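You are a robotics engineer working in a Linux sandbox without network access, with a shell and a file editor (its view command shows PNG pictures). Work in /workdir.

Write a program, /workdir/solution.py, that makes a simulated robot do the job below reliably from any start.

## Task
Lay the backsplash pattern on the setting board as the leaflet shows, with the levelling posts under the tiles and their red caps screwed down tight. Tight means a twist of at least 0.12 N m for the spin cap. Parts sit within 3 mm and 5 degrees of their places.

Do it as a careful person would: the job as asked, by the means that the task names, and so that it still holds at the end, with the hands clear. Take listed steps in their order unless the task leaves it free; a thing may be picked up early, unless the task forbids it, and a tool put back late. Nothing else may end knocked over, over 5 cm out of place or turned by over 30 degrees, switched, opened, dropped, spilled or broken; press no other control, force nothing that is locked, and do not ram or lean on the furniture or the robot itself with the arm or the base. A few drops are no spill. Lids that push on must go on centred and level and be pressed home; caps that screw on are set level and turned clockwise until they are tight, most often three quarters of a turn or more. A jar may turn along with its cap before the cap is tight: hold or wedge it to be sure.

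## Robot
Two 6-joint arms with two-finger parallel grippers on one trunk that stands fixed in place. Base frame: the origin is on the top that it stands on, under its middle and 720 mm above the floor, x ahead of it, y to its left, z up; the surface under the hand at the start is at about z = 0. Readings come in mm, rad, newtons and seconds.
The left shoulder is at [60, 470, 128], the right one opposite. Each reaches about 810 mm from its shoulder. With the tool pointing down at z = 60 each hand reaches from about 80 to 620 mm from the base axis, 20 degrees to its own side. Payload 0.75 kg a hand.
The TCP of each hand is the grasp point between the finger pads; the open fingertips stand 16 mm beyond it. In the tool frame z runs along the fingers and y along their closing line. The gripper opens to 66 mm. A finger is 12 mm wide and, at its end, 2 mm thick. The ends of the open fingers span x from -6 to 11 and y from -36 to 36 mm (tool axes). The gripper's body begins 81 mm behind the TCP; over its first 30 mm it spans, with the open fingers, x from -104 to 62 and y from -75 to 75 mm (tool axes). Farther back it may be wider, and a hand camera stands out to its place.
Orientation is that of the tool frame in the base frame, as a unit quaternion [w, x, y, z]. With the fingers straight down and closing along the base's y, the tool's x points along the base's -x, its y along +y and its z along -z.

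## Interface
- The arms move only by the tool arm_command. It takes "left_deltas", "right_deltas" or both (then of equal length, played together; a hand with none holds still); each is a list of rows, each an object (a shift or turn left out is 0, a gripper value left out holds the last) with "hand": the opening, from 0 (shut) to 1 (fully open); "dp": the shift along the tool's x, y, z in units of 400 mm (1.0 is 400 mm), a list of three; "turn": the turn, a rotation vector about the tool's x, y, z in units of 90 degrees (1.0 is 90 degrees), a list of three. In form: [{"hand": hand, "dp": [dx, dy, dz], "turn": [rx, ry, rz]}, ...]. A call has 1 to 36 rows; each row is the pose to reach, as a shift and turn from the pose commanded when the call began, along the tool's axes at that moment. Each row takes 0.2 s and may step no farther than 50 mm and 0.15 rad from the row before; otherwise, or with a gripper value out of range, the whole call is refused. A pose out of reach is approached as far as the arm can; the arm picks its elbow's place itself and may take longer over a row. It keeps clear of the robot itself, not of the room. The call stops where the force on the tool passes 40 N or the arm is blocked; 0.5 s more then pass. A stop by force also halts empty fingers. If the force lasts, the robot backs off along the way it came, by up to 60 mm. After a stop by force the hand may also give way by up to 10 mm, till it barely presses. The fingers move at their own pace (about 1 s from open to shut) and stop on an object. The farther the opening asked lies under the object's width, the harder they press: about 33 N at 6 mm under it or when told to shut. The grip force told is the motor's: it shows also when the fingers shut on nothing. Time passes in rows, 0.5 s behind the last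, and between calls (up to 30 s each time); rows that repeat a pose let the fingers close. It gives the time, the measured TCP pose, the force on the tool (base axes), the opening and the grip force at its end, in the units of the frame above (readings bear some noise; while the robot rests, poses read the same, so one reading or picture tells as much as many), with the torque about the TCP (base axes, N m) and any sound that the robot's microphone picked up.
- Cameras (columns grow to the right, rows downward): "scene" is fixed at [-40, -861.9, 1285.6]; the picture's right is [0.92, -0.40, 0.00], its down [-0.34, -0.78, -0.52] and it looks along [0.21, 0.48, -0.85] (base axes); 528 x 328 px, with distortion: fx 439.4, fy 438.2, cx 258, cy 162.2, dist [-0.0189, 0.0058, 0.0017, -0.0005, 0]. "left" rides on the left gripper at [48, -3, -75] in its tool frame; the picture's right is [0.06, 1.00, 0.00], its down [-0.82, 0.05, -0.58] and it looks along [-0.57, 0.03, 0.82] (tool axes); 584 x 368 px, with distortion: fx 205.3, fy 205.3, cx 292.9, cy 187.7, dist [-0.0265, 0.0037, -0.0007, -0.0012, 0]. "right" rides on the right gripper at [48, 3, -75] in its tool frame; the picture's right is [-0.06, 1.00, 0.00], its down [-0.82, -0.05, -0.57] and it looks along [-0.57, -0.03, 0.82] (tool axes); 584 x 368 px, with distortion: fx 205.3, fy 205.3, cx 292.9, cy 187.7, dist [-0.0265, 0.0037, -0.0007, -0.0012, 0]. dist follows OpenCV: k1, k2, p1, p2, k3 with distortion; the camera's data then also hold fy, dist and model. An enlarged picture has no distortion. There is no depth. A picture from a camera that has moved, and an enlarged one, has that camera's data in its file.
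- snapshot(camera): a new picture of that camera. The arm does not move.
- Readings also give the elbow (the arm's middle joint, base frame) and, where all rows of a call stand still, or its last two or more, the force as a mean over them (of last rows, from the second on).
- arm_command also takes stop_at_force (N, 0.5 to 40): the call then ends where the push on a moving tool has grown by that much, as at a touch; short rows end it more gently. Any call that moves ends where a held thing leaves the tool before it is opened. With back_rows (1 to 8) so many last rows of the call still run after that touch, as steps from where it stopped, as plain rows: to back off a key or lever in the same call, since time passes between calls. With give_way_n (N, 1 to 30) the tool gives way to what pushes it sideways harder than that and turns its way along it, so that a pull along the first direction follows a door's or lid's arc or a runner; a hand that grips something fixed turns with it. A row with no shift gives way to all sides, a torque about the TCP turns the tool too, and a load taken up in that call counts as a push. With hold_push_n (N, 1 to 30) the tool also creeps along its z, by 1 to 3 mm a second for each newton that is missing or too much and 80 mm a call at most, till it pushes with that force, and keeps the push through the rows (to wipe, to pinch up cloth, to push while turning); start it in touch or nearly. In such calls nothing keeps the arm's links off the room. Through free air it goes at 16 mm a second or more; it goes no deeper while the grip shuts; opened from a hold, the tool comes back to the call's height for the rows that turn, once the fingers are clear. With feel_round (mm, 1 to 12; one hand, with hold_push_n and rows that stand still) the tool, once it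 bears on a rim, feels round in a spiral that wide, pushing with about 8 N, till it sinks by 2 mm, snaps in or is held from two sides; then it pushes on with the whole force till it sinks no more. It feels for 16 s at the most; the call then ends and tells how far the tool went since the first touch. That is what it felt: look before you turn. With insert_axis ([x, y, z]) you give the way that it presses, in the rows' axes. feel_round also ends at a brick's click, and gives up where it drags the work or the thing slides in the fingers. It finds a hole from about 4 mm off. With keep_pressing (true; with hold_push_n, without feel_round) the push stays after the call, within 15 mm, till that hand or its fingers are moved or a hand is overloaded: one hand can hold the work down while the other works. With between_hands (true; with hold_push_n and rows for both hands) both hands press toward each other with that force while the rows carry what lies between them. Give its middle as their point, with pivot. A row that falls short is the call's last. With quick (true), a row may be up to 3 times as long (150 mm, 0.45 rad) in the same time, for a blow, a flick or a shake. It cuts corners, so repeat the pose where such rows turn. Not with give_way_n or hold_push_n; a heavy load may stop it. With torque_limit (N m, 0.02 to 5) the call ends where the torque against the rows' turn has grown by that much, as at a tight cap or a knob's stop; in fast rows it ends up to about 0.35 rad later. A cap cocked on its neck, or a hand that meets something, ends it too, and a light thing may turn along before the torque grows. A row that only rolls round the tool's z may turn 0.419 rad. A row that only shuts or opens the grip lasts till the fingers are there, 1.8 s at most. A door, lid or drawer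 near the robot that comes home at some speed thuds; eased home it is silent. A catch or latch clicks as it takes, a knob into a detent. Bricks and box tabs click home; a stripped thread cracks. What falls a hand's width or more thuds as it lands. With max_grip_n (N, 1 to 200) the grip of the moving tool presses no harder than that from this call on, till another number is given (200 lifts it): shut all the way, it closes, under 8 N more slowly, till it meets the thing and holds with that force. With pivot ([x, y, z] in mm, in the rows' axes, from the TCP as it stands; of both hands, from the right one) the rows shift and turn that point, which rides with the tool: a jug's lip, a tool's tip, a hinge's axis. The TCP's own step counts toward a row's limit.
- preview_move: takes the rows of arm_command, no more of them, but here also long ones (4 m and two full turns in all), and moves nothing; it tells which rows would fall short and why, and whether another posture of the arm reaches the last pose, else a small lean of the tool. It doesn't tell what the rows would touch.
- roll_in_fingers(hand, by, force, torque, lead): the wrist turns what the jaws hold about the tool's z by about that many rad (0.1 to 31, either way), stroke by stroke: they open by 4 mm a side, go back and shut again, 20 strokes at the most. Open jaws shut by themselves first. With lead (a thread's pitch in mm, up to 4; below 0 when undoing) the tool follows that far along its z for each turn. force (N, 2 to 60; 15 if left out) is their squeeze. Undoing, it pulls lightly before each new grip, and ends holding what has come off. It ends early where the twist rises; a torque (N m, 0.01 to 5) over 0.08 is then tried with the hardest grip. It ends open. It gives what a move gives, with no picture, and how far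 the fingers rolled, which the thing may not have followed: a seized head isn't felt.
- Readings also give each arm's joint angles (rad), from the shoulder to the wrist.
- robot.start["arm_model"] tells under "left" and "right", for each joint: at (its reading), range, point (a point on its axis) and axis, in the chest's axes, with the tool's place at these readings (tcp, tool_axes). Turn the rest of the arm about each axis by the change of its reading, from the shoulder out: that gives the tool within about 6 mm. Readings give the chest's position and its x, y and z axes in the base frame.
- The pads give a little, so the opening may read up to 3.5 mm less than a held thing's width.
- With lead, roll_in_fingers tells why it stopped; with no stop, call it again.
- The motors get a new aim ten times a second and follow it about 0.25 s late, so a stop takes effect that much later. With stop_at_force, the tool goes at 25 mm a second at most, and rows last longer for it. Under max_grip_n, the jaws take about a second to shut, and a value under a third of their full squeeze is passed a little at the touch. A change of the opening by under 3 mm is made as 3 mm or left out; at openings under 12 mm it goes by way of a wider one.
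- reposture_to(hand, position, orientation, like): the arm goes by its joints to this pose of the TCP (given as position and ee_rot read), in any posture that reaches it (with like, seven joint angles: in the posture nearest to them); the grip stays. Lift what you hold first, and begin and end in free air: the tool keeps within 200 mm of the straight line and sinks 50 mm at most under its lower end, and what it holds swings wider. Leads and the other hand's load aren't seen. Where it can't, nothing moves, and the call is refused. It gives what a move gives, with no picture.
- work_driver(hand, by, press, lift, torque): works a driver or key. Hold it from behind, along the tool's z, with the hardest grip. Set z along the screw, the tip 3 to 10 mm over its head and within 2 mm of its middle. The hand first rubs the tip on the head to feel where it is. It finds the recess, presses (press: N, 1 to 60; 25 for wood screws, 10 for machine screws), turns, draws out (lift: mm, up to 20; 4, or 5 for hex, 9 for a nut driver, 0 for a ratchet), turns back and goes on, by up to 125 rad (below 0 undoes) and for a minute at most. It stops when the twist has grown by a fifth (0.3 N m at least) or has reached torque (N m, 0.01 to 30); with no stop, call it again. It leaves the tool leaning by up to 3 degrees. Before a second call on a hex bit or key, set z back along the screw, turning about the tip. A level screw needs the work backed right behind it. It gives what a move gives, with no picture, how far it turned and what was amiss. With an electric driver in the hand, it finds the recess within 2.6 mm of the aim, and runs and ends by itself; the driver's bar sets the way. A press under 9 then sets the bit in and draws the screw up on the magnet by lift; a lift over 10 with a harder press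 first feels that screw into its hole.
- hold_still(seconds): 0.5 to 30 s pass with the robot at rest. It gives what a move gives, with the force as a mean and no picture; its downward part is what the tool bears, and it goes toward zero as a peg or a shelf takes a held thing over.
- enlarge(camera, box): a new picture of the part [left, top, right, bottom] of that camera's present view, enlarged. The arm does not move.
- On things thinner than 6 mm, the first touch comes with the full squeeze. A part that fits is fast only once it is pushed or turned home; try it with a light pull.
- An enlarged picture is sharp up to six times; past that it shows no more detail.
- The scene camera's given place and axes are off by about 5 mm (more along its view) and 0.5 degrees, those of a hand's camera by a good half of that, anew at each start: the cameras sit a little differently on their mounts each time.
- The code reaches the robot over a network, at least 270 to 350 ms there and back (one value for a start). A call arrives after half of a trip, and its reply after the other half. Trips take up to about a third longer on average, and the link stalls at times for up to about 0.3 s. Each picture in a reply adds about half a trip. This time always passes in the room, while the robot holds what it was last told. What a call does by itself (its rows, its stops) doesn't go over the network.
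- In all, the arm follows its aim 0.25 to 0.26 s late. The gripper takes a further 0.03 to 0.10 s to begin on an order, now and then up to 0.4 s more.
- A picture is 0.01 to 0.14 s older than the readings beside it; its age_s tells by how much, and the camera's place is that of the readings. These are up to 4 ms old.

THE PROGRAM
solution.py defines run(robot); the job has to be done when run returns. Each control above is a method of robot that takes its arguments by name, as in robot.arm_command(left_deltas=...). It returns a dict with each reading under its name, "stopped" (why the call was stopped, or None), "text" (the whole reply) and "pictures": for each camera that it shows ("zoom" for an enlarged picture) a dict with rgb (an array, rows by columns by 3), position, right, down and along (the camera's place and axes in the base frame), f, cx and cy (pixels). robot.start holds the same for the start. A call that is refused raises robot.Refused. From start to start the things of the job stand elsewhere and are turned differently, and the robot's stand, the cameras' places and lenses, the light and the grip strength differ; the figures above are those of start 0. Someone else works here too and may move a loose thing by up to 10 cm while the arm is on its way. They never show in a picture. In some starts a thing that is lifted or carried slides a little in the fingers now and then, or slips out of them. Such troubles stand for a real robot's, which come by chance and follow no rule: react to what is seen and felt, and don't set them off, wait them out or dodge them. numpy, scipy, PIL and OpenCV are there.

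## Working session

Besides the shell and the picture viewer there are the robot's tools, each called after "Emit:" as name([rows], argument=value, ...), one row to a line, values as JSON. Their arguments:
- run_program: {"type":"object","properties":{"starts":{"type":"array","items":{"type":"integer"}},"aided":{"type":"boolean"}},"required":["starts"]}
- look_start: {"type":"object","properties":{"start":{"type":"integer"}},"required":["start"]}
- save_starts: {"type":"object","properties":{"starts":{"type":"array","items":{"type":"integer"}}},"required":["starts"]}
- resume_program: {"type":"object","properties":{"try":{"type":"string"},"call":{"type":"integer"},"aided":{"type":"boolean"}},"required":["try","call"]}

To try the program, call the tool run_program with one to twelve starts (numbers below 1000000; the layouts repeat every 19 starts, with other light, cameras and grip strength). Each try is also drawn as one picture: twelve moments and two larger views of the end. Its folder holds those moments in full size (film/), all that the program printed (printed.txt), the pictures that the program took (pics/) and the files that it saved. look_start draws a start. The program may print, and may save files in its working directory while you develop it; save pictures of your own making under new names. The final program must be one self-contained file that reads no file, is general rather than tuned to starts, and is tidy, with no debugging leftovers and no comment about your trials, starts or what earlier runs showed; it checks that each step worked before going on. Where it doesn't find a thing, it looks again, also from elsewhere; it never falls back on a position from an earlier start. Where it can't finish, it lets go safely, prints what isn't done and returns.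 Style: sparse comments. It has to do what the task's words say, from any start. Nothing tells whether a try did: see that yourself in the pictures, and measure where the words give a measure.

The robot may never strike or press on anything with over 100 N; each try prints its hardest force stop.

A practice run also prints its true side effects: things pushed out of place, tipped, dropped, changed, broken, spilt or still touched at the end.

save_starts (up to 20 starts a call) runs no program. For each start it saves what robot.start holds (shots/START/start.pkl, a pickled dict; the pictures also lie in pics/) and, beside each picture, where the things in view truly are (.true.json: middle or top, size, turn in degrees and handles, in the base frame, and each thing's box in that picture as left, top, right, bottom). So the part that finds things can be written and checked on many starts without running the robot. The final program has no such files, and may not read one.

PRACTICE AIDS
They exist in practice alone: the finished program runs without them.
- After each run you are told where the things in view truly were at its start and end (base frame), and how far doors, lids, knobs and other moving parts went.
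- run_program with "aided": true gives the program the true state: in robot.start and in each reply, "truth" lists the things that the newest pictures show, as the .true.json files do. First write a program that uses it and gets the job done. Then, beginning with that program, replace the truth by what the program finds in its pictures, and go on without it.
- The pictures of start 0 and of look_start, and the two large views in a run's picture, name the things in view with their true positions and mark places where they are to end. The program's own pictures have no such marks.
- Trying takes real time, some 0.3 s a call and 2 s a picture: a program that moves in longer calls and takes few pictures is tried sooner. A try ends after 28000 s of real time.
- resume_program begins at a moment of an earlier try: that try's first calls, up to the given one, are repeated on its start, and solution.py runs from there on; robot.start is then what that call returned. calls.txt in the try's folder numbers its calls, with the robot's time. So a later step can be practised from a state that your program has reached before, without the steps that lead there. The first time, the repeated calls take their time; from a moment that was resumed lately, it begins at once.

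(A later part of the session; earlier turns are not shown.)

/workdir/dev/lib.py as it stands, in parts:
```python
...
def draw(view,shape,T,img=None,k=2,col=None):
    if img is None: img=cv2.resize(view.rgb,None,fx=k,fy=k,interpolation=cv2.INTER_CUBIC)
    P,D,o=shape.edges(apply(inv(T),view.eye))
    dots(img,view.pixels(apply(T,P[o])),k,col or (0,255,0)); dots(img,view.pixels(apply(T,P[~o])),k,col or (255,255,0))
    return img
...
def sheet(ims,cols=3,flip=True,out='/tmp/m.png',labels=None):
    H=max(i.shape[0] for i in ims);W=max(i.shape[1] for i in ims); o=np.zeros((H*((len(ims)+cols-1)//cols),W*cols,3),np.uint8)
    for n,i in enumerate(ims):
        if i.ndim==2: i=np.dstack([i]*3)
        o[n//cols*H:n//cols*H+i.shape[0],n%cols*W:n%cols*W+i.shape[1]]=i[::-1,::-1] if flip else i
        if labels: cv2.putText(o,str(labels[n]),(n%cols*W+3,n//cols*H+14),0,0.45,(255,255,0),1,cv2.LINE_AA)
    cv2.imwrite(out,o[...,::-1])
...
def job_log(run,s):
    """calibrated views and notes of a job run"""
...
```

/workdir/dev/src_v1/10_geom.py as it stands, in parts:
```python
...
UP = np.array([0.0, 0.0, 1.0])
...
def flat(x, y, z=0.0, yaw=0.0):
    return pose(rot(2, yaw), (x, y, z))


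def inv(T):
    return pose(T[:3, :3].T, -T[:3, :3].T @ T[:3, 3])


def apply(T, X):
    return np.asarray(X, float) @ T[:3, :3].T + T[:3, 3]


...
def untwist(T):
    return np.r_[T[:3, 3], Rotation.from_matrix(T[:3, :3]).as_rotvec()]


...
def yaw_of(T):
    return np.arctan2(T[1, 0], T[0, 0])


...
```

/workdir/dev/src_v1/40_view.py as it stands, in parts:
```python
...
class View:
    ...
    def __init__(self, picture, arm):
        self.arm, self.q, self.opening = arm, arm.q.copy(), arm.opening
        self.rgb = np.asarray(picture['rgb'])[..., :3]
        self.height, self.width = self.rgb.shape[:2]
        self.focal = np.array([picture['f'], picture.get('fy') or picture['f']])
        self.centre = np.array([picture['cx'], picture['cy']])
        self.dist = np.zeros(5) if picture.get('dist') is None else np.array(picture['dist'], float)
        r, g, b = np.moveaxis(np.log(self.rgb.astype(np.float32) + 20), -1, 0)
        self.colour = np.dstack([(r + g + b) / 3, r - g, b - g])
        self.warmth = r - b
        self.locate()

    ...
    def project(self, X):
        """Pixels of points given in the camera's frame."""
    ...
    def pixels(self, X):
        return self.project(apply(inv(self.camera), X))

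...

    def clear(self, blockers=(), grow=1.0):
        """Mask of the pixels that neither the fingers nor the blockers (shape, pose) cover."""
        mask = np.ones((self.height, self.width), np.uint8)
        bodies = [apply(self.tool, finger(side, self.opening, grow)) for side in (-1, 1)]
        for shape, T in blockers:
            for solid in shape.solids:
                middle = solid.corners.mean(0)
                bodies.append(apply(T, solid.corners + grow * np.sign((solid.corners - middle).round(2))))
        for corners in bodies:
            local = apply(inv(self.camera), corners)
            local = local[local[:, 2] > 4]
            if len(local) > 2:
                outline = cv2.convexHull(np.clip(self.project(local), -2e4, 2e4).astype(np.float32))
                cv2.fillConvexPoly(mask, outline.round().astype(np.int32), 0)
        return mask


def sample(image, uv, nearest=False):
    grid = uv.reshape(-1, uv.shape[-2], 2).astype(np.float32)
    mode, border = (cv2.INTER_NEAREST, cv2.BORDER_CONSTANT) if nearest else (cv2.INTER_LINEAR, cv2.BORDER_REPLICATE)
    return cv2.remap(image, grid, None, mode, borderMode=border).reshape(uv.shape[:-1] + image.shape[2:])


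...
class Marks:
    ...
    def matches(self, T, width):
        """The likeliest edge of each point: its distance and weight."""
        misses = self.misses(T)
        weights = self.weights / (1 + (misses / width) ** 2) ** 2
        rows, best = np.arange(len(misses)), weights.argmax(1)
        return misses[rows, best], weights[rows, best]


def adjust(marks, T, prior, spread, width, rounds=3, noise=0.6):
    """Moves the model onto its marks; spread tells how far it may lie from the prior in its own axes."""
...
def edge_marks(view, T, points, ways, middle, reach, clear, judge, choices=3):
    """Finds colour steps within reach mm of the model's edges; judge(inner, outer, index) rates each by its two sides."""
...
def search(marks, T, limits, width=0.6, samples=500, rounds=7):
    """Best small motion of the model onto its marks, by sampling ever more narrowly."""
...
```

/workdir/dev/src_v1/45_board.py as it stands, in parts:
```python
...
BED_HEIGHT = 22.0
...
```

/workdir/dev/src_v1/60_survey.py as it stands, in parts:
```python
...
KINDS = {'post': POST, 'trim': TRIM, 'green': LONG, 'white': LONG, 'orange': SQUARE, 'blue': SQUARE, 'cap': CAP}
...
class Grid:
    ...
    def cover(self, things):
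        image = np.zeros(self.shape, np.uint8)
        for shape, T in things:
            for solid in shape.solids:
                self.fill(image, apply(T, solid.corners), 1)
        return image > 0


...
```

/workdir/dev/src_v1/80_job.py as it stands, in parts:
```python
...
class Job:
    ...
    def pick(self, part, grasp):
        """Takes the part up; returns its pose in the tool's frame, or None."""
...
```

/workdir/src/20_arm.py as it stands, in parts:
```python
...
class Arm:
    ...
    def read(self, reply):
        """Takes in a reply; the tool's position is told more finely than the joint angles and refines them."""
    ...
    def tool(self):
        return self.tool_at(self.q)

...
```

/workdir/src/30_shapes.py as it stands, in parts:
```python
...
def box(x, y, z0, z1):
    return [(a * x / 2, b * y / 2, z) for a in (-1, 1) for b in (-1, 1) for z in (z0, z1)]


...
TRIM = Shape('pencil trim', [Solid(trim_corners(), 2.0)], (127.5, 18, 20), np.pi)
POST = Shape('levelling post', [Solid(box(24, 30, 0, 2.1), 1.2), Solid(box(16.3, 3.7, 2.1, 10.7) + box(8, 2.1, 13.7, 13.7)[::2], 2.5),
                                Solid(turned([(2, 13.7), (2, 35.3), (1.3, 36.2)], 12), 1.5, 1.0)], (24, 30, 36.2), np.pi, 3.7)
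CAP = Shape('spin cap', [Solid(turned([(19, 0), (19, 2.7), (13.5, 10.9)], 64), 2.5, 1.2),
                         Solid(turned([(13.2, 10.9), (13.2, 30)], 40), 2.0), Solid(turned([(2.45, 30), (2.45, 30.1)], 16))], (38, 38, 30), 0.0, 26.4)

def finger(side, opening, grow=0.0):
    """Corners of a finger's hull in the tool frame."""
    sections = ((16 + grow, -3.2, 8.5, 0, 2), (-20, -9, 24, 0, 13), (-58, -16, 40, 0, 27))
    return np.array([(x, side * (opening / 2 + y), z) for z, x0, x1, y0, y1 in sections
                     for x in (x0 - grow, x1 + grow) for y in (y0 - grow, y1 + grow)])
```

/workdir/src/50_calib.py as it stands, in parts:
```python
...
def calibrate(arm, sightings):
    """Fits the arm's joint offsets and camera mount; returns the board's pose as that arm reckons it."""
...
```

View /tmp/m.png

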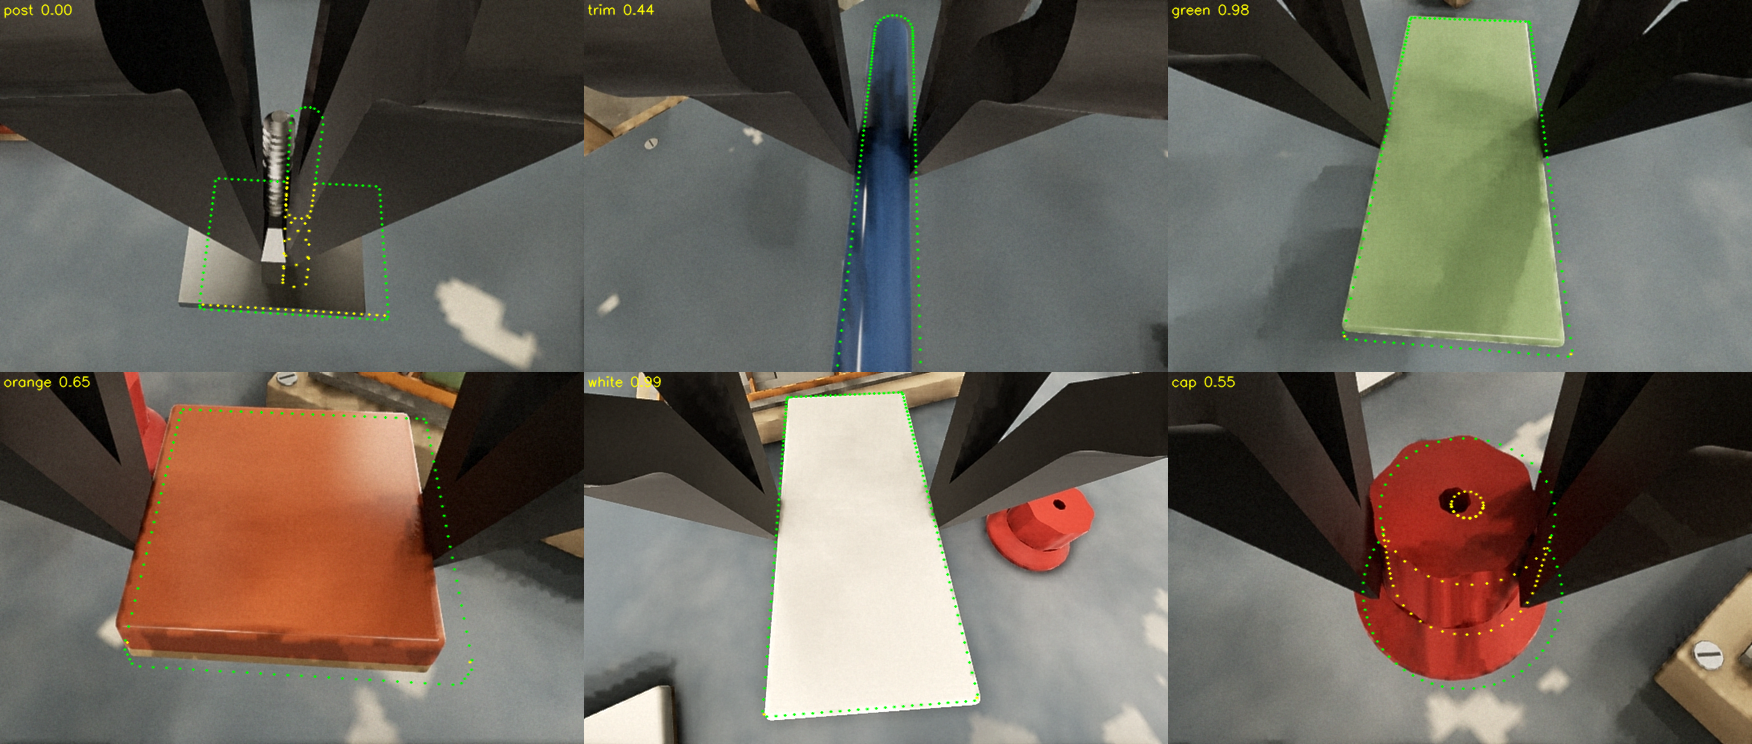

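```bash
cd /workdir; cat > src/55_parts.py <<'E'

# ---------------------------------------------------------------- parts

def face_points(shape, count):
    marks = np.linspace(-0.33, 0.33, count)
    return np.dstack(np.meshgrid(marks, marks, [0.06 if shape is POST else 0.95])).reshape(-1, 3) * shape.size * (0.7 if shape is CAP else 1, 0.7 if shape is CAP else 1, 1)


def face_colour(view, shape, T, clear):
    """Median colour of the part's top as the view shows it, or None."""
    uv = view.pixels(apply(T, face_points(shape, 9)))
    shown = sample(clear, uv, True) > 0
    return np.median(sample(view.colour, uv)[shown], axis=0) if shown.sum() >= 5 else None


def likeness(colours, own, shading=0.6):
    gap = colours - own
    return np.exp(-0.5 * (np.square(gap[..., 1:]).sum(-1) / (0.1 + 0.3 * np.hypot(*own[1:])) ** 2 + (gap[..., 0] / shading) ** 2))


def part_marks(view, shape, T, reach, clear, own):
    seen = face_colour(view, shape, T, clear)
    own = own if seen is None else seen
    if own is None:
        return None
    points, ways, outline = shape.edges(apply(inv(T), view.eye))

    def judge(inner, outer, index):
        fits = 0.25 + 0.75 * np.clip(0.3 + 1.5 * (likeness(inner, own) - likeness(outer, own)), 0, 1)
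        return np.where(outline[index, None], fits, 0.4)

    return edge_marks(view, T, points, ways, shape.size * UP / 2, reach, clear, judge)


def fit_part(views, shape, prior, limits, blockers=(), own=None):
    """Pose of a part near the prior and the share of its edges that the views confirm."""
    masks = [view.clear(blockers) for view in views]
    T, marks = prior, []
    for reach in (2.5 * max(limits[:2]) + 0.7 * limits[5] * shape.size[0] + 1.1, 2.0, 1.2):
        marks = [m for m in (part_marks(v, shape, T, reach, c, own) for v, c in zip(views, masks)) if m is not None]
        if not marks:
            return prior, 0.0
        width = max(0.35, 0.8 / np.median(np.concatenate([m.unit for m in marks])))
        if reach > 2:
            T = search(marks, T, limits, 1.5 * width)
        T = adjust(marks, T, prior, limits, width * (2 if reach > 2 else 1), noise=2 * width)
    found = np.concatenate([m.matches(T, 2 * width)[1] for m in marks])
    return T, np.mean(found > 0.2)


def grain(view, unit, clear):
    """Field of the picture's edge directions, as doubled angles; unit is the pixels to a millimetre."""
    smooth = cv2.GaussianBlur(view.colour * np.float32([1, 1.3, 1.3]), (0, 0), max(0.7, 0.25 * unit))
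    du, dv = (cv2.Sobel(smooth, -1, *d, scale=0.125) for d in ((1, 0), (0, 1)))
    power = (du * du + dv * dv).sum(2)
    field = np.dstack([(du * du - dv * dv).sum(2), 2 * (du * dv).sum(2)])
    return (field * (clear / (power + 9 * np.median(power) + (0.03 / unit) ** 2))[..., None]).astype(np.float32)


def evidence(views, shape, poses, own, blur, blockers=()):
    """How well the views show the part at each of the poses, which come with like ones next to each other."""
    edges, colours = np.zeros(len(poses)), np.zeros(len(poses))
    for view in views:
        clear = view.clear(blockers)
        unit = view.focal[0] / np.linalg.norm(poses[:, :3, 3].mean(0) - view.eye)
        field = cv2.GaussianBlur(grain(view, unit, clear), (0, 0), blur * unit)
        alike = np.where(clear, likeness(view.colour, own, 0.3), 0.5).astype(np.float32)
        for batch in np.array_split(np.arange(len(poses)), len(poses) // 300 + 1):
            points, ways, _ = shape.edges(apply(inv(poses[batch[len(batch) // 2]]), view.eye))
            some = slice(None, None, len(points) // (90 if len(poses) > 100 else 1000) + 1)
            local = (inv(view.camera) @ poses[batch])[:, :3].astype(np.float32)
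            uv, ahead, face = (view.project(X.astype(np.float32) @ local[..., :3].transpose(0, 2, 1) + local[:, None, :, 3])
                               for X in (points[some], points[some] + 0.5 * ways[some], face_points(shape, 4)))
            du, dv = np.moveaxis(ahead - uv, -1, 0)
            found = sample(field, uv, True)
            edges[batch] += ((found[..., 0] * (dv * dv - du * du) - 2 * found[..., 1] * du * dv) / (du * du + dv * dv + 1e-9)).mean(1)
            colours[batch] += sample(alike, face).mean(1)
    return edges / len(views) * (1 if shape is POST else 0.2 + 0.8 * colours / len(views))


def locate(views, shape, poses, own, limits, blockers=(), count=5):
    """The pose among these that explains the views best, refined, with the share of its edges that they confirm."""
    scores, corners, fits = evidence(views, shape, poses, own, 1.0, blockers), np.array(box(*shape.size[:2], 0, shape.size[2])), []
    places = poses[:, :3, :3] @ corners.T + poses[:, :3, 3:]
    while len(fits) < count and scores.max() > -1:
        best = scores.argmax()
        fits.append(fit_part(views, shape, poses[best], limits, blockers, own))
        scores[np.linalg.norm(places - places[best], axis=1).max(1) < 3.5] = -1
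    ratings = evidence(views, shape, np.array([T for T, _ in fits]), own, 0.3, blockers)
    return fits[np.argmax(ratings * [share for _, share in fits])]


def variants(T, **ranges):
    """The pose shifted along and turned about its own axes by all combinations of the ranges (mm and degrees)."""
    axes = [np.asarray(ranges.get(name, [0.0]), float) for name in ('x', 'y', 'z', 'roll', 'pitch', 'yaw')]
    moves = np.stack(np.meshgrid(*axes, indexing='ij'), -1).reshape(-1, 6)
    poses = np.tile(np.eye(4), (len(moves), 1, 1))
    poses[:, :3, :3], poses[:, :3, 3] = Rotation.from_rotvec(moves[:, 3:], degrees=True).as_matrix(), moves[:, :3]
    return T @ poses


def steps(limit, step):
    count = int(limit / step)
    return np.arange(-count, count + 1) * step
E
cat >> dev/lib.py <<'E'
def recal(log,arms,notes,views):
    """calibrate anew from the log's first views (for logs made with an older calibration)"""
    first=[i for i,k,r,v in notes if k=='state'][0]; Bs={}
    for n,a in arms.items():
        S=[x for x in map(Sighting,[v for v in views if v.arm is a and v.index<first][:8]) if x.good]; Bs[n]=calibrate(a,S)
    B=flat(*np.mean([T[:2,3] for T in Bs.values()],0),BED_HEIGHT,np.mean([yaw_of(T) for T in Bs.values()]))
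    for n,a in arms.items(): a.base=B@inv(Bs[n])
    for v in views: v.locate()
    return B
DEG=np.array([1,1,1,57.3,57.3,57.3])
E
cat > /tmp/t28.py <<'E'
exec(open('/workdir/dev/lib.py').read())
s=int(sys.argv[1]); log,arms,B,notes,views=job_log('010',s); B=recal(log,arms,notes,views)
ims=[];lab=[];lastv=None;res=[]
for i,k,r,v in notes:
    if k=='inspect': own=face_colour(v,KINDS[r[0]],r[1],v.clear()); first=True
    if k=='hand' and v is not lastv:
        lastv=v; shape=KINDS[r[0]]
        if first: held=r[3]; first=False
        t=time.time()
        poses=variants(v.tool@held,x=steps(10,1.3),z=np.arange(-9,2.1,1.25),pitch=steps(7.5,2.5),yaw=steps(3,1.5) if shape.period else [0])
        T,sh=locate([v],shape,poses,own,np.r_[1,0.6,0.8,np.radians([0.7,1.5,1.0])],count=3)
        d=untwist(inv(v.tool@held)@T)*DEG; res.append((v.arm.name,r[0],sh,*d))
        print(v.arm.name[0],r[0][:3],'%.2f'%sh,d,'old %.2f'%r[2],'%.1fs'%(time.time()-t))
        if sh<0.85 or abs(d[0])>2 or abs(d[2])>2: ims.append(draw(v,shape,T,None,1)[:400]); lab.append('%s %.2f %s'%(r[0],sh,d.round(1)))
if ims: sheet(ims[:12],3,labels=lab,out='/tmp/m%d.png'%s)
E
python3 /tmp/t28.py 1
```

```text
l pos 0.84 [ 1.14 -0.3  -2.69 -0.01 -7.27  0.13] old 0.00 0.2s
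l pos 0.87 [ 1.4  -0.3  -2.66  0.06 -7.45 -0.29] old 0.00 0.2s
r pos 0.00 [-9.1 -0.  -9.  -0.  -7.5 -3. ] old 0.00 0.1s
r pos 0.00 [-9.1 -0.  -9.  -0.  -7.5 -3. ] old 0.00 0.1s
r pos 0.00 [-9.1  0.  -9.   0.  -7.5 -3. ] old 0.00 0.1s
r pos 0.00 [-9.1  0.  -9.   0.  -7.5 -3. ] old 0.00 0.1s
r pos 0.00 [-9.1 -0.  -9.   0.  -7.5 -3. ] old 0.00 0.1s
l tri 0.94 [ 6.74  0.07 -4.4   0.04  2.45 -0.1 ] old 0.44 0.2s
l tri 0.92 [ 5.48  0.16 -5.69 -0.1   0.19 -0.02] old 0.77 0.2s
r tri 0.92 [ 8.61 -0.24 -3.36  0.05  2.79 -0.06] old 0.99 0.2s
r tri 0.91 [ 8.17 -0.12 -3.44  0.04  2.24 -0.2 ] old 0.91 0.2s
l gre 0.98 [ 0.51  0.17 -0.29  0.2  -0.06  0.06] old 0.98 0.2s
l gre 0.98 [ 0.48  0.22 -0.32  0.07 -0.29  0.03] old 0.98 0.2s
l ora 0.95 [ 1.76  0.19 -1.57 -0.2  -1.17  0.06] old 0.65 0.2s
l ora 0.88 [ 0.7   0.21 -1.21 -0.04 -1.4   0.13] old 0.64 0.2s
r whi 0.99 [-0.4  -0.02 -0.91  0.04 -0.17 -0.06] old 0.99 0.2s
r whi 0.98 [-0.44 -0.   -0.74  0.06 -0.02 -0.04] old 0.99 0.2s
r blu 0.97 [-0.14  0.07 -1.31  0.04  0.53 -0.08] old 0.94 0.2s
r blu 0.99 [ 1.36  0.03 -1.73  0.08 -0.36  0.02] old 0.99 0.2s
l blu 0.99 [ 2.56  0.13 -0.86  0.02 -2.7  -0.  ] old 0.60 0.2s
l blu 0.97 [ 3.01  0.11 -0.89 -0.07  3.32 -0.21] old 0.29 0.2s
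l whi 0.98 [-0.79  0.21 -0.04  0.11 -0.15 -0.14] old 0.98 0.2s
l whi 0.78 [-0.85  0.13 -0.48  0.04 -0.04 -0.21] old 0.78 0.2s
r gre 1.00 [ 0.59 -0.07 -0.49 -0.04 -0.25 -0.25] old 0.99 0.2s
r gre 0.98 [ 0.58 -0.08 -0.79 -0.08 -0.4  -0.32] old 0.98 0.2s
r whi 0.98 [ 0.56 -0.01 -0.6   0.1  -0.35  0.07] old 0.99 0.2s
r whi 0.90 [ 0.47  0.05 -0.49  0.17 -0.27  0.08] old 0.91 0.2s
l gre 0.98 [ 0.64  0.12 -0.6  -0.08 -0.66  0.09] old 0.98 0.2s
l gre 0.80 [ 0.45 -0.   -0.33  0.02 -0.44 -0.  ] old 0.83 0.2s
l ora 0.98 [ 1.2   0.43 -1.87 -0.2  -2.05 -0.08] old 0.65 0.2s
r ora 0.95 [ 1.08  0.09 -2.25 -0.05 -2.74 -0.27] old 0.98 0.2s
r ora 0.95 [ 1.05 -0.05 -2.36 -0.02 -2.64 -0.15] old 0.99 0.2s
l cap 0.89 [ 0.73  0.04 -1.51  0.06  0.42  0.  ] old 0.55 0.2s
l cap 0.91 [ 0.78  0.06 -1.43  0.07  0.34 -0.  ] old 0.91 0.2s
```

```bash
cd /workdir; cat > /tmp/t29.py <<'E'
exec(open('/workdir/dev/lib.py').read())
s=int(sys.argv[1]); log,arms,B,notes,views=job_log('010',s); B=recal(log,arms,notes,views)
ims=[];lab=[];lastv=None;cnt={}
for i,k,r,v in notes:
    if k=='inspect': own=face_colour(v,KINDS[r[0]],r[1],v.clear()); first=True; iv=v; ip=r[1]
    if k=='hand' and first and r[0] in sys.argv[2:]:
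        first=False; shape=KINDS[r[0]]; held=r[3]
        cnt[r[0]]=cnt.get(r[0],0)+1
        if cnt[r[0]]>2: continue
        poses=variants(v.tool@held,x=steps(10,1.3),z=np.arange(-9,2.1,1.25),pitch=steps(7.5,2.5))
        T,sh=locate([v],shape,poses,own,np.r_[1,0.3,0.8,np.radians([0.3,1.5,.3])],count=3)
        d=untwist(inv(v.tool@held)@T)*DEG; print(own,sh,d)
        im=draw(v,shape,v.tool@held,None,1.5,(255,0,255)); ims.append(draw(v,shape,T,im,1.5)); lab.append('%s %.2f %s'%(r[0],sh,d.round(1)))
sheet(ims[:12],2,labels=lab)
E
python3 /tmp/t29.py 1 post orange
```

```text
[ 4.95  0.06 -0.13] 0.9857142857142858 [-0.17  0.14  0.99 -0.   -7.32 -0.01]
[ 4.73  0.06 -0.13] 0.0 [-9.1 -0.  -9.  -0.  -7.5  0. ]
[ 4.98  0.53 -0.49] 0.9764705882352941 [ 1.56  0.14 -1.36 -0.05 -0.47  0.02]
[ 4.92  0.56 -0.51] 0.9651162790697675 [ 1.01  0.15 -1.53 -0.03 -0.45 -0.02]
```

View /tmp/m.png

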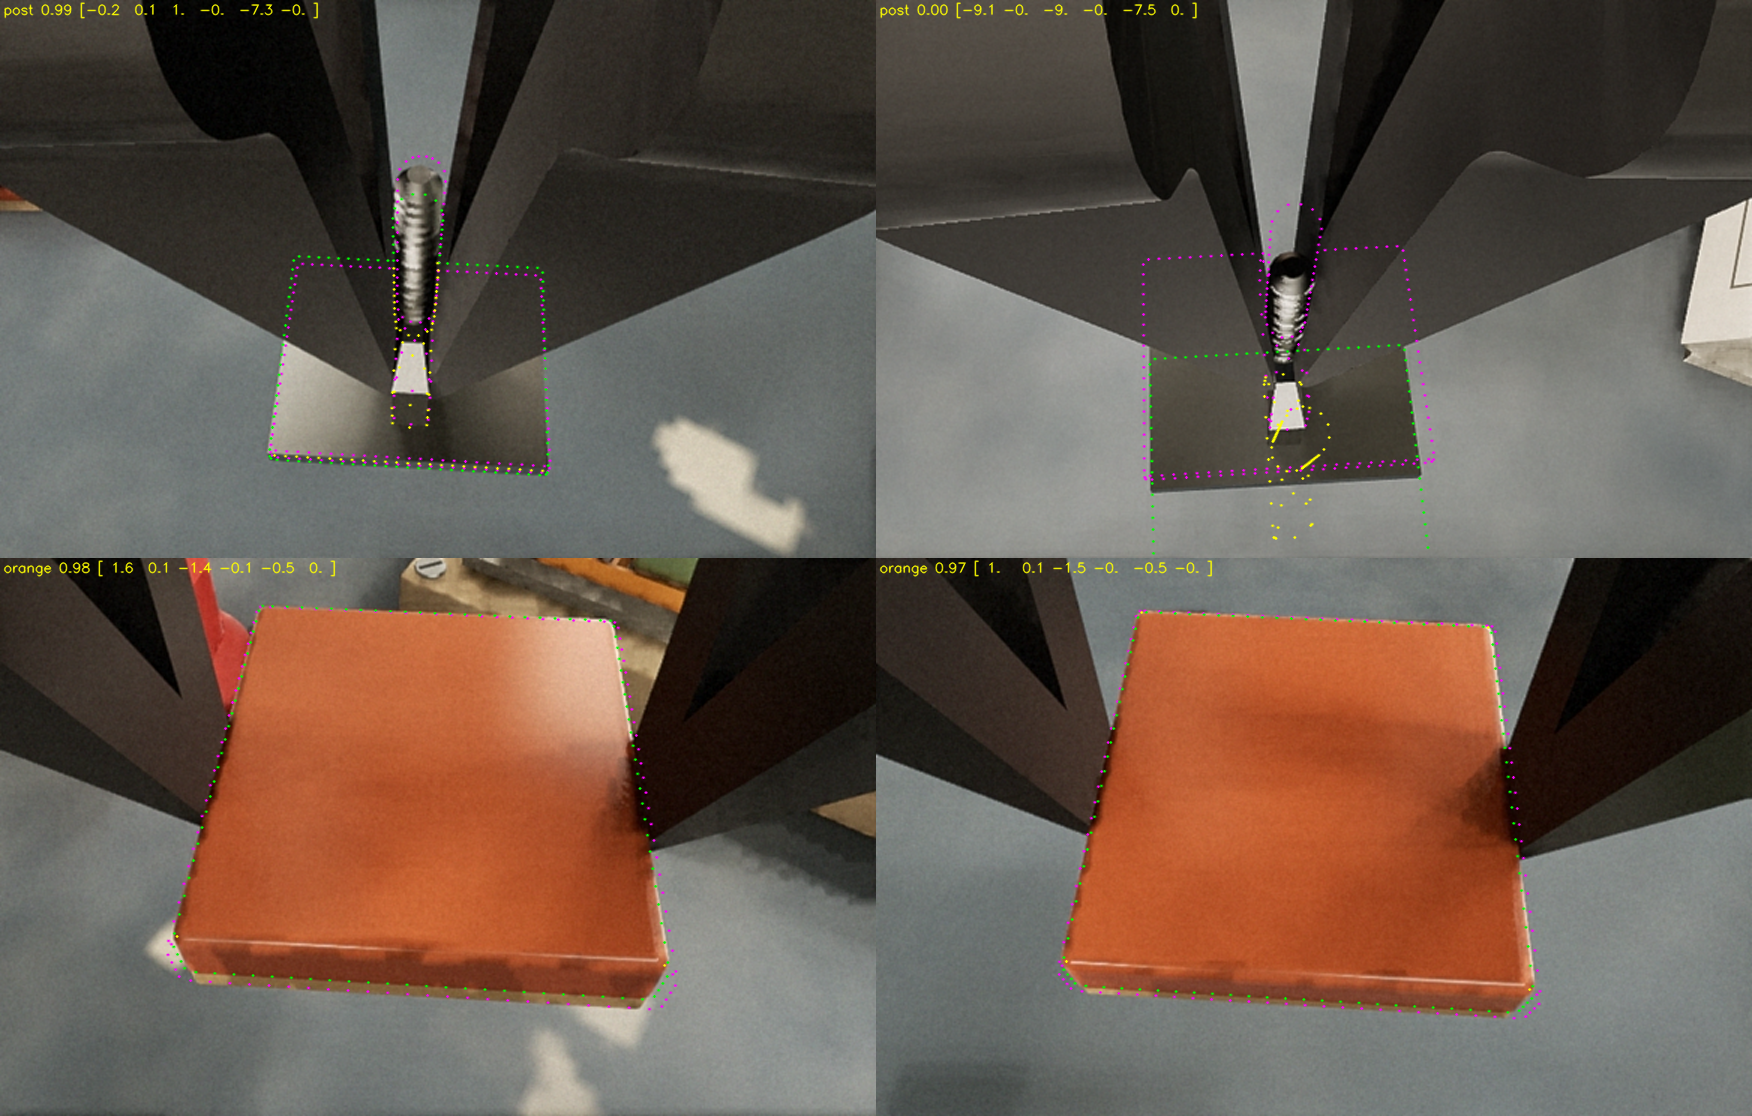

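```bash
cd /workdir; python3 - <<'E'
p='src/40_view.py'; s=open(p).read()
s=s.replace("self.arm, self.q, self.opening = arm, arm.q.copy(), arm.opening","self.arm, self.q, self.opening, self.holding = arm, arm.q.copy(), arm.opening, arm.load is not None")
a=s.index("    def clear("); b=s.index("def sample(")
s=s[:a]+'''    def clear(self, blockers=(), grow=1.0):
        """Mask of the pixels that neither the fingers nor the blockers (shape, pose) cover."""
        mask = np.ones((self.height, self.width), np.uint8)
        for side in (-1, 1):
            self.paint(mask, apply(self.tool, finger(side, self.opening, grow)), 0)
        if self.holding:
            self.paint(mask, apply(self.tool @ flat(2, 0), box(24, self.opening + 3.5, -24, 14)), 1)
        for shape, T in blockers:
            for solid in shape.solids:
                self.paint(mask, apply(T, solid.corners + grow * np.sign((solid.corners - solid.corners.mean(0)).round(2))), 0)
        return mask

    def paint(self, mask, corners, value):
        local = apply(inv(self.camera), corners)
        local = local[local[:, 2] > 4]
        if len(local) > 2:
            outline = cv2.convexHull(np.clip(self.project(local), -2e4, 2e4).astype(np.float32))
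            cv2.fillConvexPoly(mask, outline.round().astype(np.int32), value)


'''+s[b:]
open(p,'w').write(s)
p='src/30_shapes.py'; s=open(p).read()
s=s.replace("box(8, 2.1, 13.7, 13.7)[::2], 2.5)","box(8, 2.1, 13.7, 13.7)[::2], 1.2)").replace("(1.3, 36.2)], 12), 1.5, 1.0)","(1.3, 36.2)], 24), 1.5, 1.0)")
open(p,'w').write(s)
p='src/55_parts.py'; s=open(p).read()
a=s.index("def locate("); b=s.index("def variants(")
s=s[:a]+'''def locate(views, shape, poses, own, limits, blockers=(), likely=None, count=5):
    """The pose among these that explains the views best, refined, with the share of its edges that they confirm."""
    scores, corners = evidence(views, shape, poses, own, 1.0, blockers), np.array(box(*shape.size[:2], 0, shape.size[2]))
    places, starts = poses[:, :3, :3] @ corners.T + poses[:, :3, 3:], [] if likely is None else [likely]
    while len(starts) < count and scores.max() > -1:
        starts.append(poses[scores.argmax()])
        scores[np.linalg.norm(places - places[scores.argmax()], axis=1).max(1) < 3.5] = -1
    fits = [fit_part(views, shape, T, limits, blockers, own) for T in starts]
    ratings = [share * evidence(views, shape, T[None], own, 0.3, blockers)[0] for T, share in fits]
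    ratings[0] *= 1.0 if likely is None else 1.15
    return fits[np.argmax(ratings)]


'''+s[b:]
s=s.replace('''    marks = np.linspace(-0.33, 0.33, count)
    return np.dstack(np.meshgrid(marks, marks, [0.06 if shape is POST else 0.95])).reshape(-1, 3) * shape.size * (0.7 if shape is CAP else 1, 0.7 if shape is CAP else 1, 1)
''','''    marks = np.linspace(-1, 1, count) * {POST: 0.42, CAP: 0.24}.get(shape, 0.33)
    return np.dstack(np.meshgrid(marks, marks, [0.06 if shape is POST else 0.95])).reshape(-1, 3) * shape.size
''')
open(p,'w').write(s)
E
cat > /tmp/t29.py <<'E'
exec(open('/workdir/dev/lib.py').read())
ims=[];lab=[]
for s in (1,3,11,14):
  log,arms,B,notes,views=job_log('010',s); B=recal(log,arms,notes,views); lastv=None
  for i,k,r,v in notes:
    if k=='inspect': own=face_colour(v,KINDS[r[0]],r[1],v.clear()); first=True; iv=v; ip=r[1]
    if k=='hand' and v is not lastv and r[0] in sys.argv[1:]:
        lastv=v; v.holding=True; shape=KINDS[r[0]]
        if first: held=r[3]
        poses=variants(v.tool@held,x=steps(10,1.3),z=np.arange(-9,2.1,1.25),pitch=steps(6,3))
        T,sh=locate([v],shape,poses,own,np.r_[1,0.3,0.8,np.radians([0.3,1.2,.3])],likely=v.tool@held,count=4)
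        d=untwist(inv(v.tool@held)@T)*DEG; print(s,v.arm.name[0],'%.2f'%sh,d)
        if first:
            im=draw(v,shape,T,None,1); im[v.clear()==0]//=2; ims.append(im[30:350,140:440] if shape is POST else im[:400]); lab.append('%s %.2f %s'%(r[0],sh,d[[0,2,4]].round(1)))
        first=False
sheet(ims[:12],6 if 'post' in sys.argv else 3,labels=lab)
E
python3 /tmp/t29.py post
```

```text
1 l 0.94 [-0.18  0.16 -0.26 -0.01 -0.7   0.  ]
1 l 0.88 [-0.16  0.16 -0.27 -0.03 -0.72  0.  ]
1 r 0.54 [ 9.28  0.02 -1.48 -0.02  0.03  0.  ]
1 r 0.58 [ 9.23  0.03 -1.51 -0.02  0.02 -0.  ]
1 r 0.71 [ 0.03 -0.08 -0.4   0.02 -0.11  0.  ]
1 r 0.80 [ 0.49  0.04  1.08 -0.04 -2.84  0.  ]
1 r 0.84 [ 0.2  -0.01 -0.13  0.01 -0.61 -0.01]
3 r 0.84 [-0.2  -0.08 -0.23  0.05 -0.68 -0.02]
3 r 0.84 [-0.22 -0.06 -0.21  0.03 -0.64 -0.02]
3 l 0.82 [ 0.6   0.24  0.04 -0.07 -0.62  0.01]
3 r 0.86 [ 1.56 -0.07 -1.25  0.03 -2.48 -0.01]
3 r 0.86 [ 1.56 -0.08 -1.26  0.03 -2.52 -0.01]
3 l 0.86 [ 0.31  0.28  0.2  -0.11 -0.3   0.01]
3 r 0.85 [ 1.37 -0.12 -1.5   0.08 -0.38 -0.01]
3 r 0.76 [ 0.31 -0.03 -0.02  0.05 -0.29 -0.01]
11 l 0.89 [ 0.2   0.21  0.18 -0.06 -0.25  0.02]
11 l 0.90 [ 0.22  0.19  0.1  -0.05 -0.26  0.03]
11 r 0.89 [-0.42 -0.04 -0.34  0.04 -0.78 -0.01]
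11 r 0.92 [-0.42 -0.04 -0.34  0.03 -0.81 -0.01]
11 l 0.84 [ 1.54  0.18  0.7  -0.05  0.27  0.02]
11 l 0.84 [ 1.54  0.22  0.69 -0.1   0.22  0.04]
14 r 0.75 [-2.72  0.05 -0.88 -0.02 -0.42 -0.02]
14 r 0.89 [ 0.25 -0.12 -9.17  0.01  5.5   0.  ]
14 r 0.85 [ 1.73 -0.13 -2.56  0.01  0.1  -0.01]
14 r 0.64 [-0.98  0.01 -0.22 -0.05  0.19 -0.01]
14 r 0.89 [ 0.63 -0.07 -0.01  0.02 -0.23 -0.01]
14 r 0.65 [-0.06 -0.03  0.01  0.02 -0.42 -0.01]
```

View /tmp/m.png

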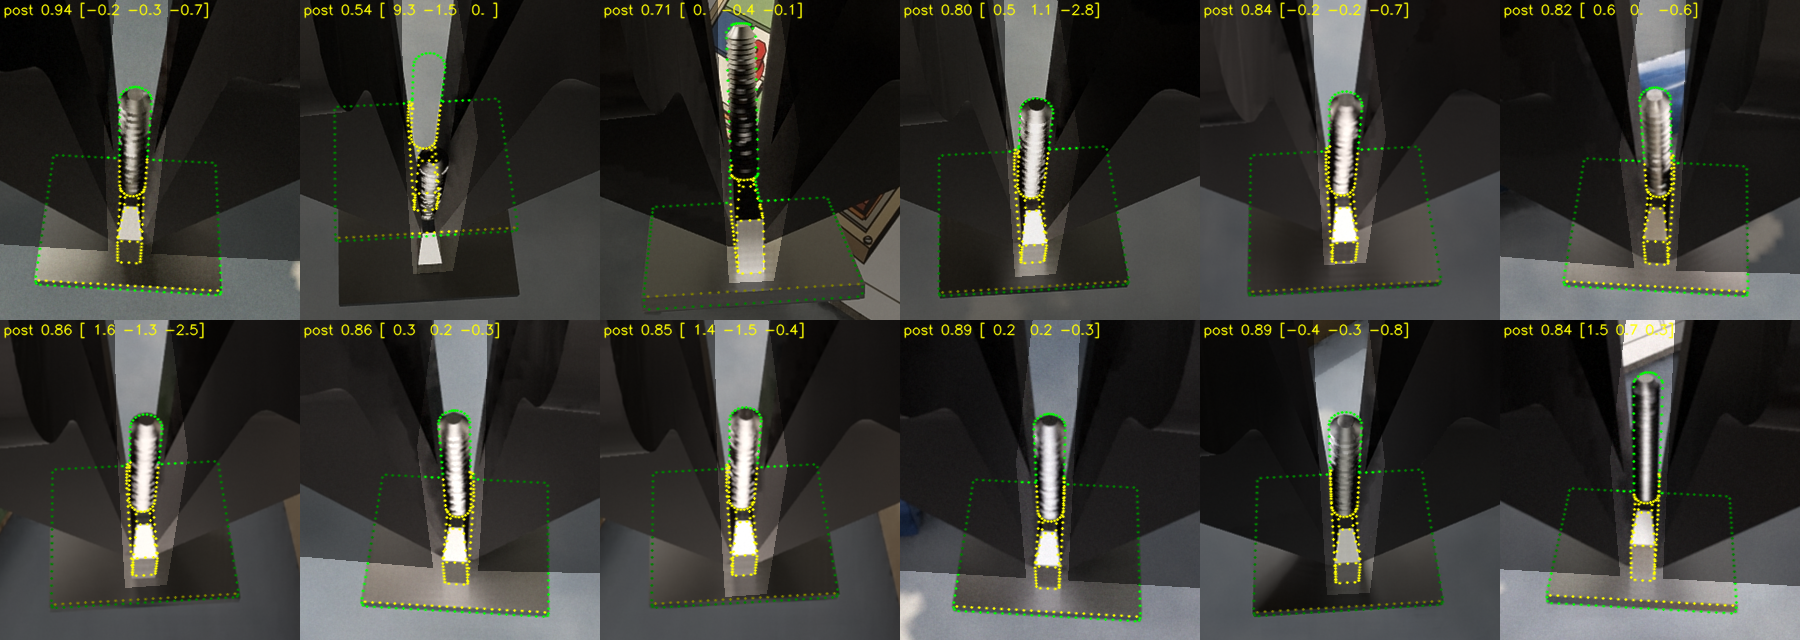

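```bash
cd /workdir; python3 - <<'E'
p='src/30_shapes.py'; s=open(p).read()
a=s.index("def finger(")
s=s[:a]+'''# Sections of a finger in the tool's frame: z, least and greatest x, thickness.
FINGER = np.array([(16, -3.2, 8.5, 2), (-20, -16, 18.5, 13), (-45, -26, 26, 21), (-62, -22, 24, 23)], float)


def finger(side, opening, grow=0.0):
    """Corners of a finger's hull in the tool's frame."""
    return np.array([(x, side * (opening / 2 + y), z + grow) for z, x0, x1, thick in FINGER
                     for x in (x0 - grow, x1 + grow) for y in (-grow, thick + grow)])
'''
open(p,'w').write(s)
E
cat > /tmp/t30.py <<'E'
exec(open('/workdir/dev/lib.py').read())
ims=[];lab=[]
for s in (1,14):
  log,arms,B,notes,views=job_log('010',s); B=recal(log,arms,notes,views); seen=set()
  L=[v for v in views if not v.zoom and v.opening>60]; pick=[L[0],L[-12 if s==1 else 20]]
  for i,k,r,v in notes:
    if k=='hand' and (r[0] in('post','green')) and (r[0],v.arm.name) not in seen and v.arm.name==('right' if s==1 else 'left'): seen.add((r[0],v.arm.name)); v.holding=True; pick.append(v)
  for v in pick:
    im=(255*(v.rgb/255.)**0.6).astype(np.uint8); c,_=cv2.findContours(v.clear(),cv2.RETR_LIST,cv2.CHAIN_APPROX_NONE); cv2.drawContours(im,c,-1,(0,255,0),1); ims.append(im[:380]); lab.append(v.arm.name)
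sheet(ims,3,labels=lab)
E
python3 /tmp/t30.py
```

```text
(no output)
```

View /tmp/m.png

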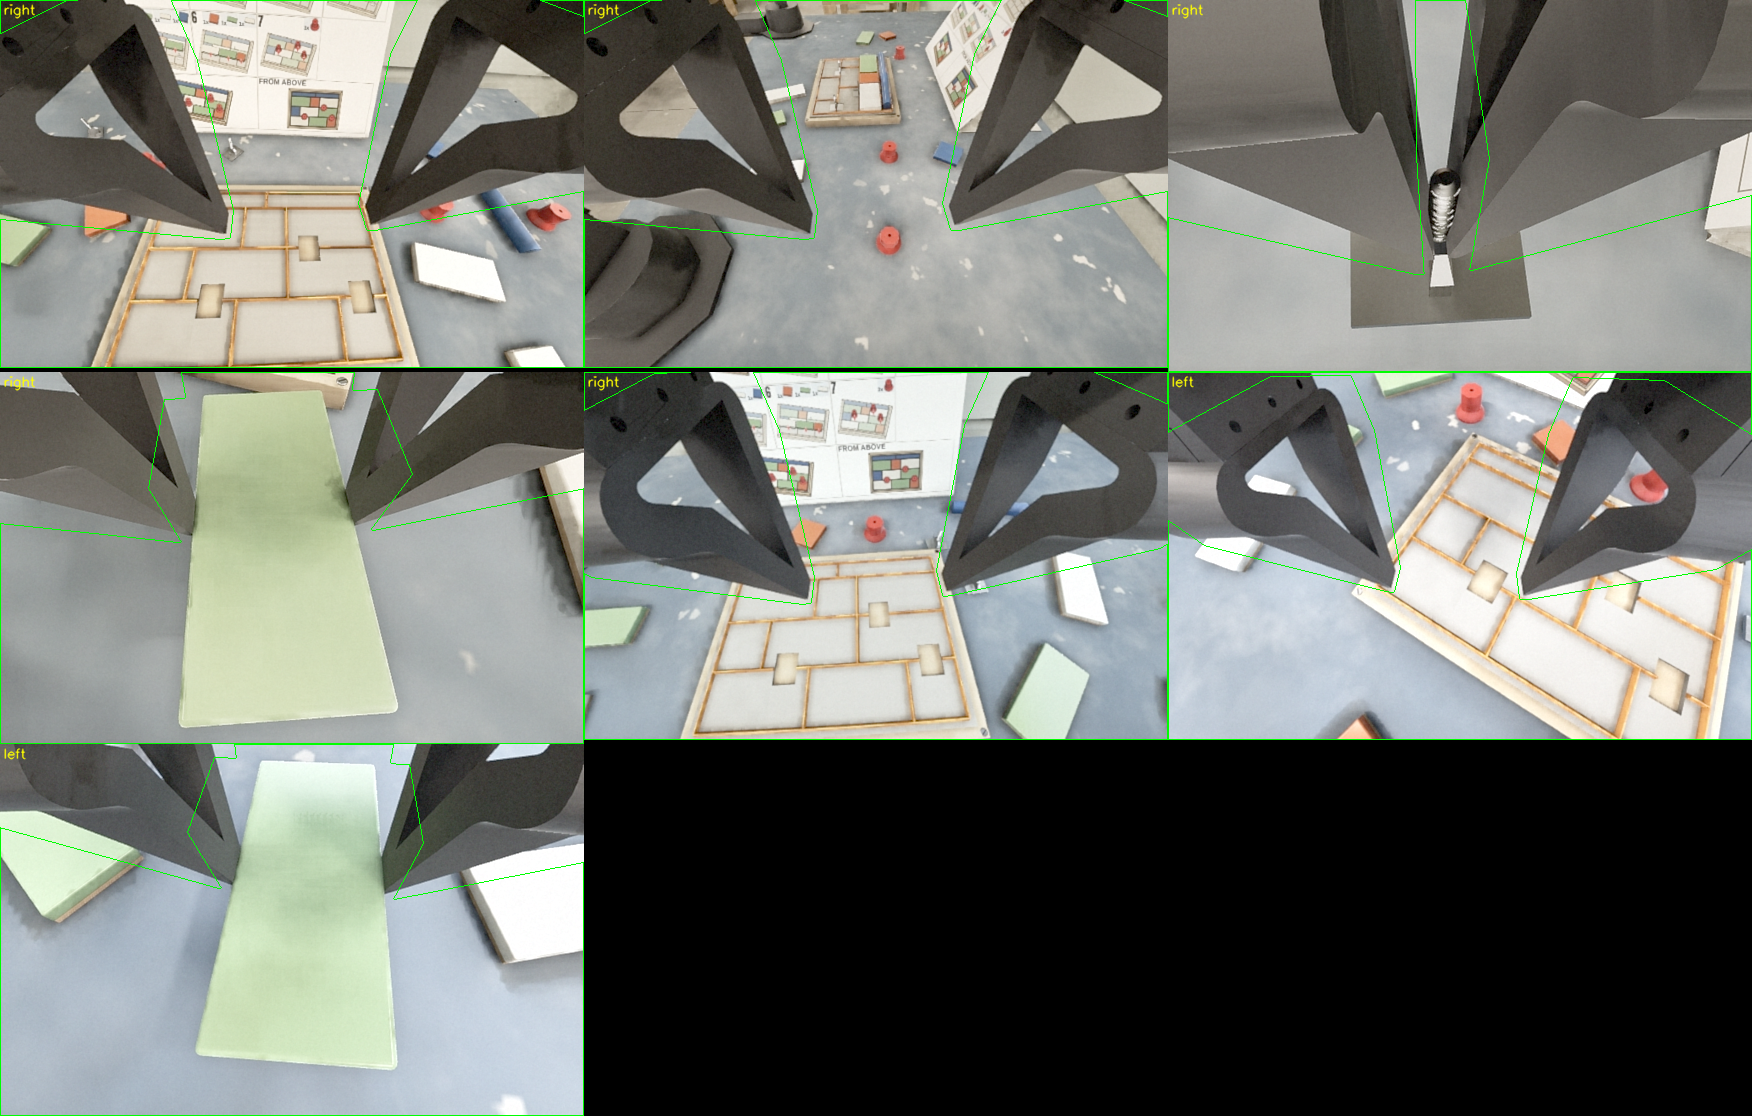

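```bash
cd /workdir
python3 /tmp/t29.py post; python3 /tmp/t29.py orange blue cap | awk '{printf "%s | ", $0} NR%3==0 {print ""}'
```

```text
1 l 0.94 [-0.2   0.16 -0.26 -0.01 -0.73  0.  ]
1 l 0.87 [-0.18  0.16 -0.27 -0.03 -0.73  0.  ]
1 r 0.76 [ 0.14  0.08 -8.79 -0.03 -3.13 -0.03]
1 r 0.82 [ 0.37  0.05 -8.52 -0.05 -2.52 -0.03]
1 r 0.75 [-0.46 -0.06 -0.14  0.01 -0.14  0.  ]
1 r 0.86 [ 0.3   0.02  0.09  0.06 -0.14 -0.02]
1 r 0.90 [ 0.35  0.02 -0.02  0.04 -0.45 -0.02]
3 r 0.93 [-0.33  0.01 -0.11  0.08 -0.72 -0.06]
3 r 0.91 [-0.34  0.02 -0.09  0.09 -0.26 -0.06]
3 l 0.85 [ 0.61  0.23  0.05 -0.06 -0.71 -0.  ]
3 r 0.94 [ 0.38  0.04 -0.1   0.08 -0.37 -0.04]
3 r 0.96 [ 0.37  0.03 -0.12  0.1  -0.35 -0.06]
3 l 0.87 [ 0.31  0.27  0.23 -0.11 -0.36  0.01]
3 r 0.94 [ 0.7  -0.02 -0.03  0.09 -0.67 -0.05]
3 r 0.94 [ 0.67  0.01  0.02  0.09 -0.55 -0.05]
11 l 0.92 [ 0.16  0.2   0.27 -0.06 -0.29  0.02]
11 l 0.89 [ 0.2   0.18  0.12 -0.06 -0.29  0.03]
11 r 0.96 [-0.53 -0.02 -0.22  0.06 -0.69 -0.02]
11 r 0.94 [-0.46 -0.02 -0.34  0.04 -0.79 -0.  ]
11 l 0.84 [ 1.53  0.18  0.69 -0.05  0.24  0.02]
11 l 0.76 [ 1.49  0.2   0.72 -0.07  0.26  0.03]
14 r 0.76 [ 0.71 -0.02 -6.26 -0.02 -0.35 -0.  ]
14 r 0.86 [-0.11 -0.1  -7.55 -0.    3.06  0.  ]
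14 r 0.83 [ 0.23 -0.02  0.03 -0.02 -0.09 -0.02]
14 r 0.84 [ 0.76  0.03  0.82 -0.05 -3.62 -0.02]
14 r 0.90 [ 0.59 -0.01  0.19  0.02 -0.11 -0.03]
14 r 0.60 [ 0.84 -0.07 -0.13 -0.   -0.2  -0.02]
1 l 0.93 [ 0.99  0.07 -0.62 -0.04  0.37  0.09] | 1 l 0.83 [ 0.58  0.18 -1.24 -0.02 -0.86  0.05] | 1 r 0.95 [-0.13  0.04 -1.14  0.01  0.06 -0.05] | 
1 r 0.97 [ 1.07 -0.05 -1.02  0.02  0.45 -0.03] | 1 l 0.95 [ 1.88  0.14  0.22 -0.   -0.39 -0.01] | 1 l 0.96 [ 1.76  0.21 -0.19 -0.01  0.36  0.01] | 
1 l 0.94 [ 0.5   0.08 -0.68 -0.03  0.18  0.02] | 1 r 0.99 [ 0.42  0.03 -0.87  0.04  0.01 -0.05] | 1 r 0.99 [ 0.38  0.02 -0.95  0.02  0.12 -0.06] | 
1 l 0.77 [ 0.41  0.01 -0.41  0.01 -0.23  0.  ] | 1 l 0.78 [ 0.47  0.01 -0.39  0.01 -0.24 -0.  ] | 3 l 1.00 [ 0.34  0.21 -0.86 -0.06  0.23  0.02] | 
3 l 0.89 [ 0.16  0.14 -0.5  -0.04  0.15  0.03] | 3 r 0.98 [ 0.06  0.11 -1.84  0.04  0.26 -0.07] | 3 r 0.99 [-0.    0.07 -1.89  0.05  0.51 -0.09] | 
11 l 1.00 [ 2.11  0.13  0.22 -0.04 -0.15 -0.02] | 11 l 0.97 [ 1.98  0.22  0.21 -0.    0.24 -0.  ] | 11 r 1.00 [-0.37 -0.04 -1.42 -0.01  0.64  0.12] | 
11 l 0.97 [ 0.35  0.15 -0.93 -0.02  0.57  0.05] | 11 l 0.97 [ 0.32  0.16 -0.86 -0.03  0.37  0.05] | 14 r 1.00 [ 0.    0.04 -0.75  0.07 -0.28 -0.11] | 
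14 r 1.00 [-0.07  0.01 -0.71  0.03 -0.02 -0.09] | 14 l 1.00 [-0.88  0.09 -0.93 -0.04  0.02  0.04] | 14 l 0.96 [-0.95  0.19 -1.09 -0.04  0.35  0.08] | 
14 l 1.00 [ 0.29  0.14 -0.79 -0.12  0.02  0.14] | 14 r 0.99 [-0.85  0.   -1.45  0.02  0.1   0.  ] | 14 r 0.93 [-1.05 -0.01 -1.42  0.02 -0.04 -0.06] | 
14 l 0.79 [-0.81  0.16 -0.46 -0.04 -0.53 -0.  ] | 14 l 0.75 [-0.7   0.14 -0.53 -0.03 -0.54 -0.  ] | 14 r 0.84 [-0.52 -0.04 -0.29 -0.02 -0.22  0.  ] | 
14 r 0.85 [-0.48  0.01 -0.34 -0.01 -0.12  0.  ] | 14 r 0.84 [-0.24 -0.07 -0.57 -0.02 -0.26 -0.  ] | 14 r 0.84 [-0.62 -0.01 -0.57  0.02 -0.21 -0.  ] | 
14 r 0.85 [-0.59  0.02 -0.61  0.02 -0.17  0.  ] | 
```

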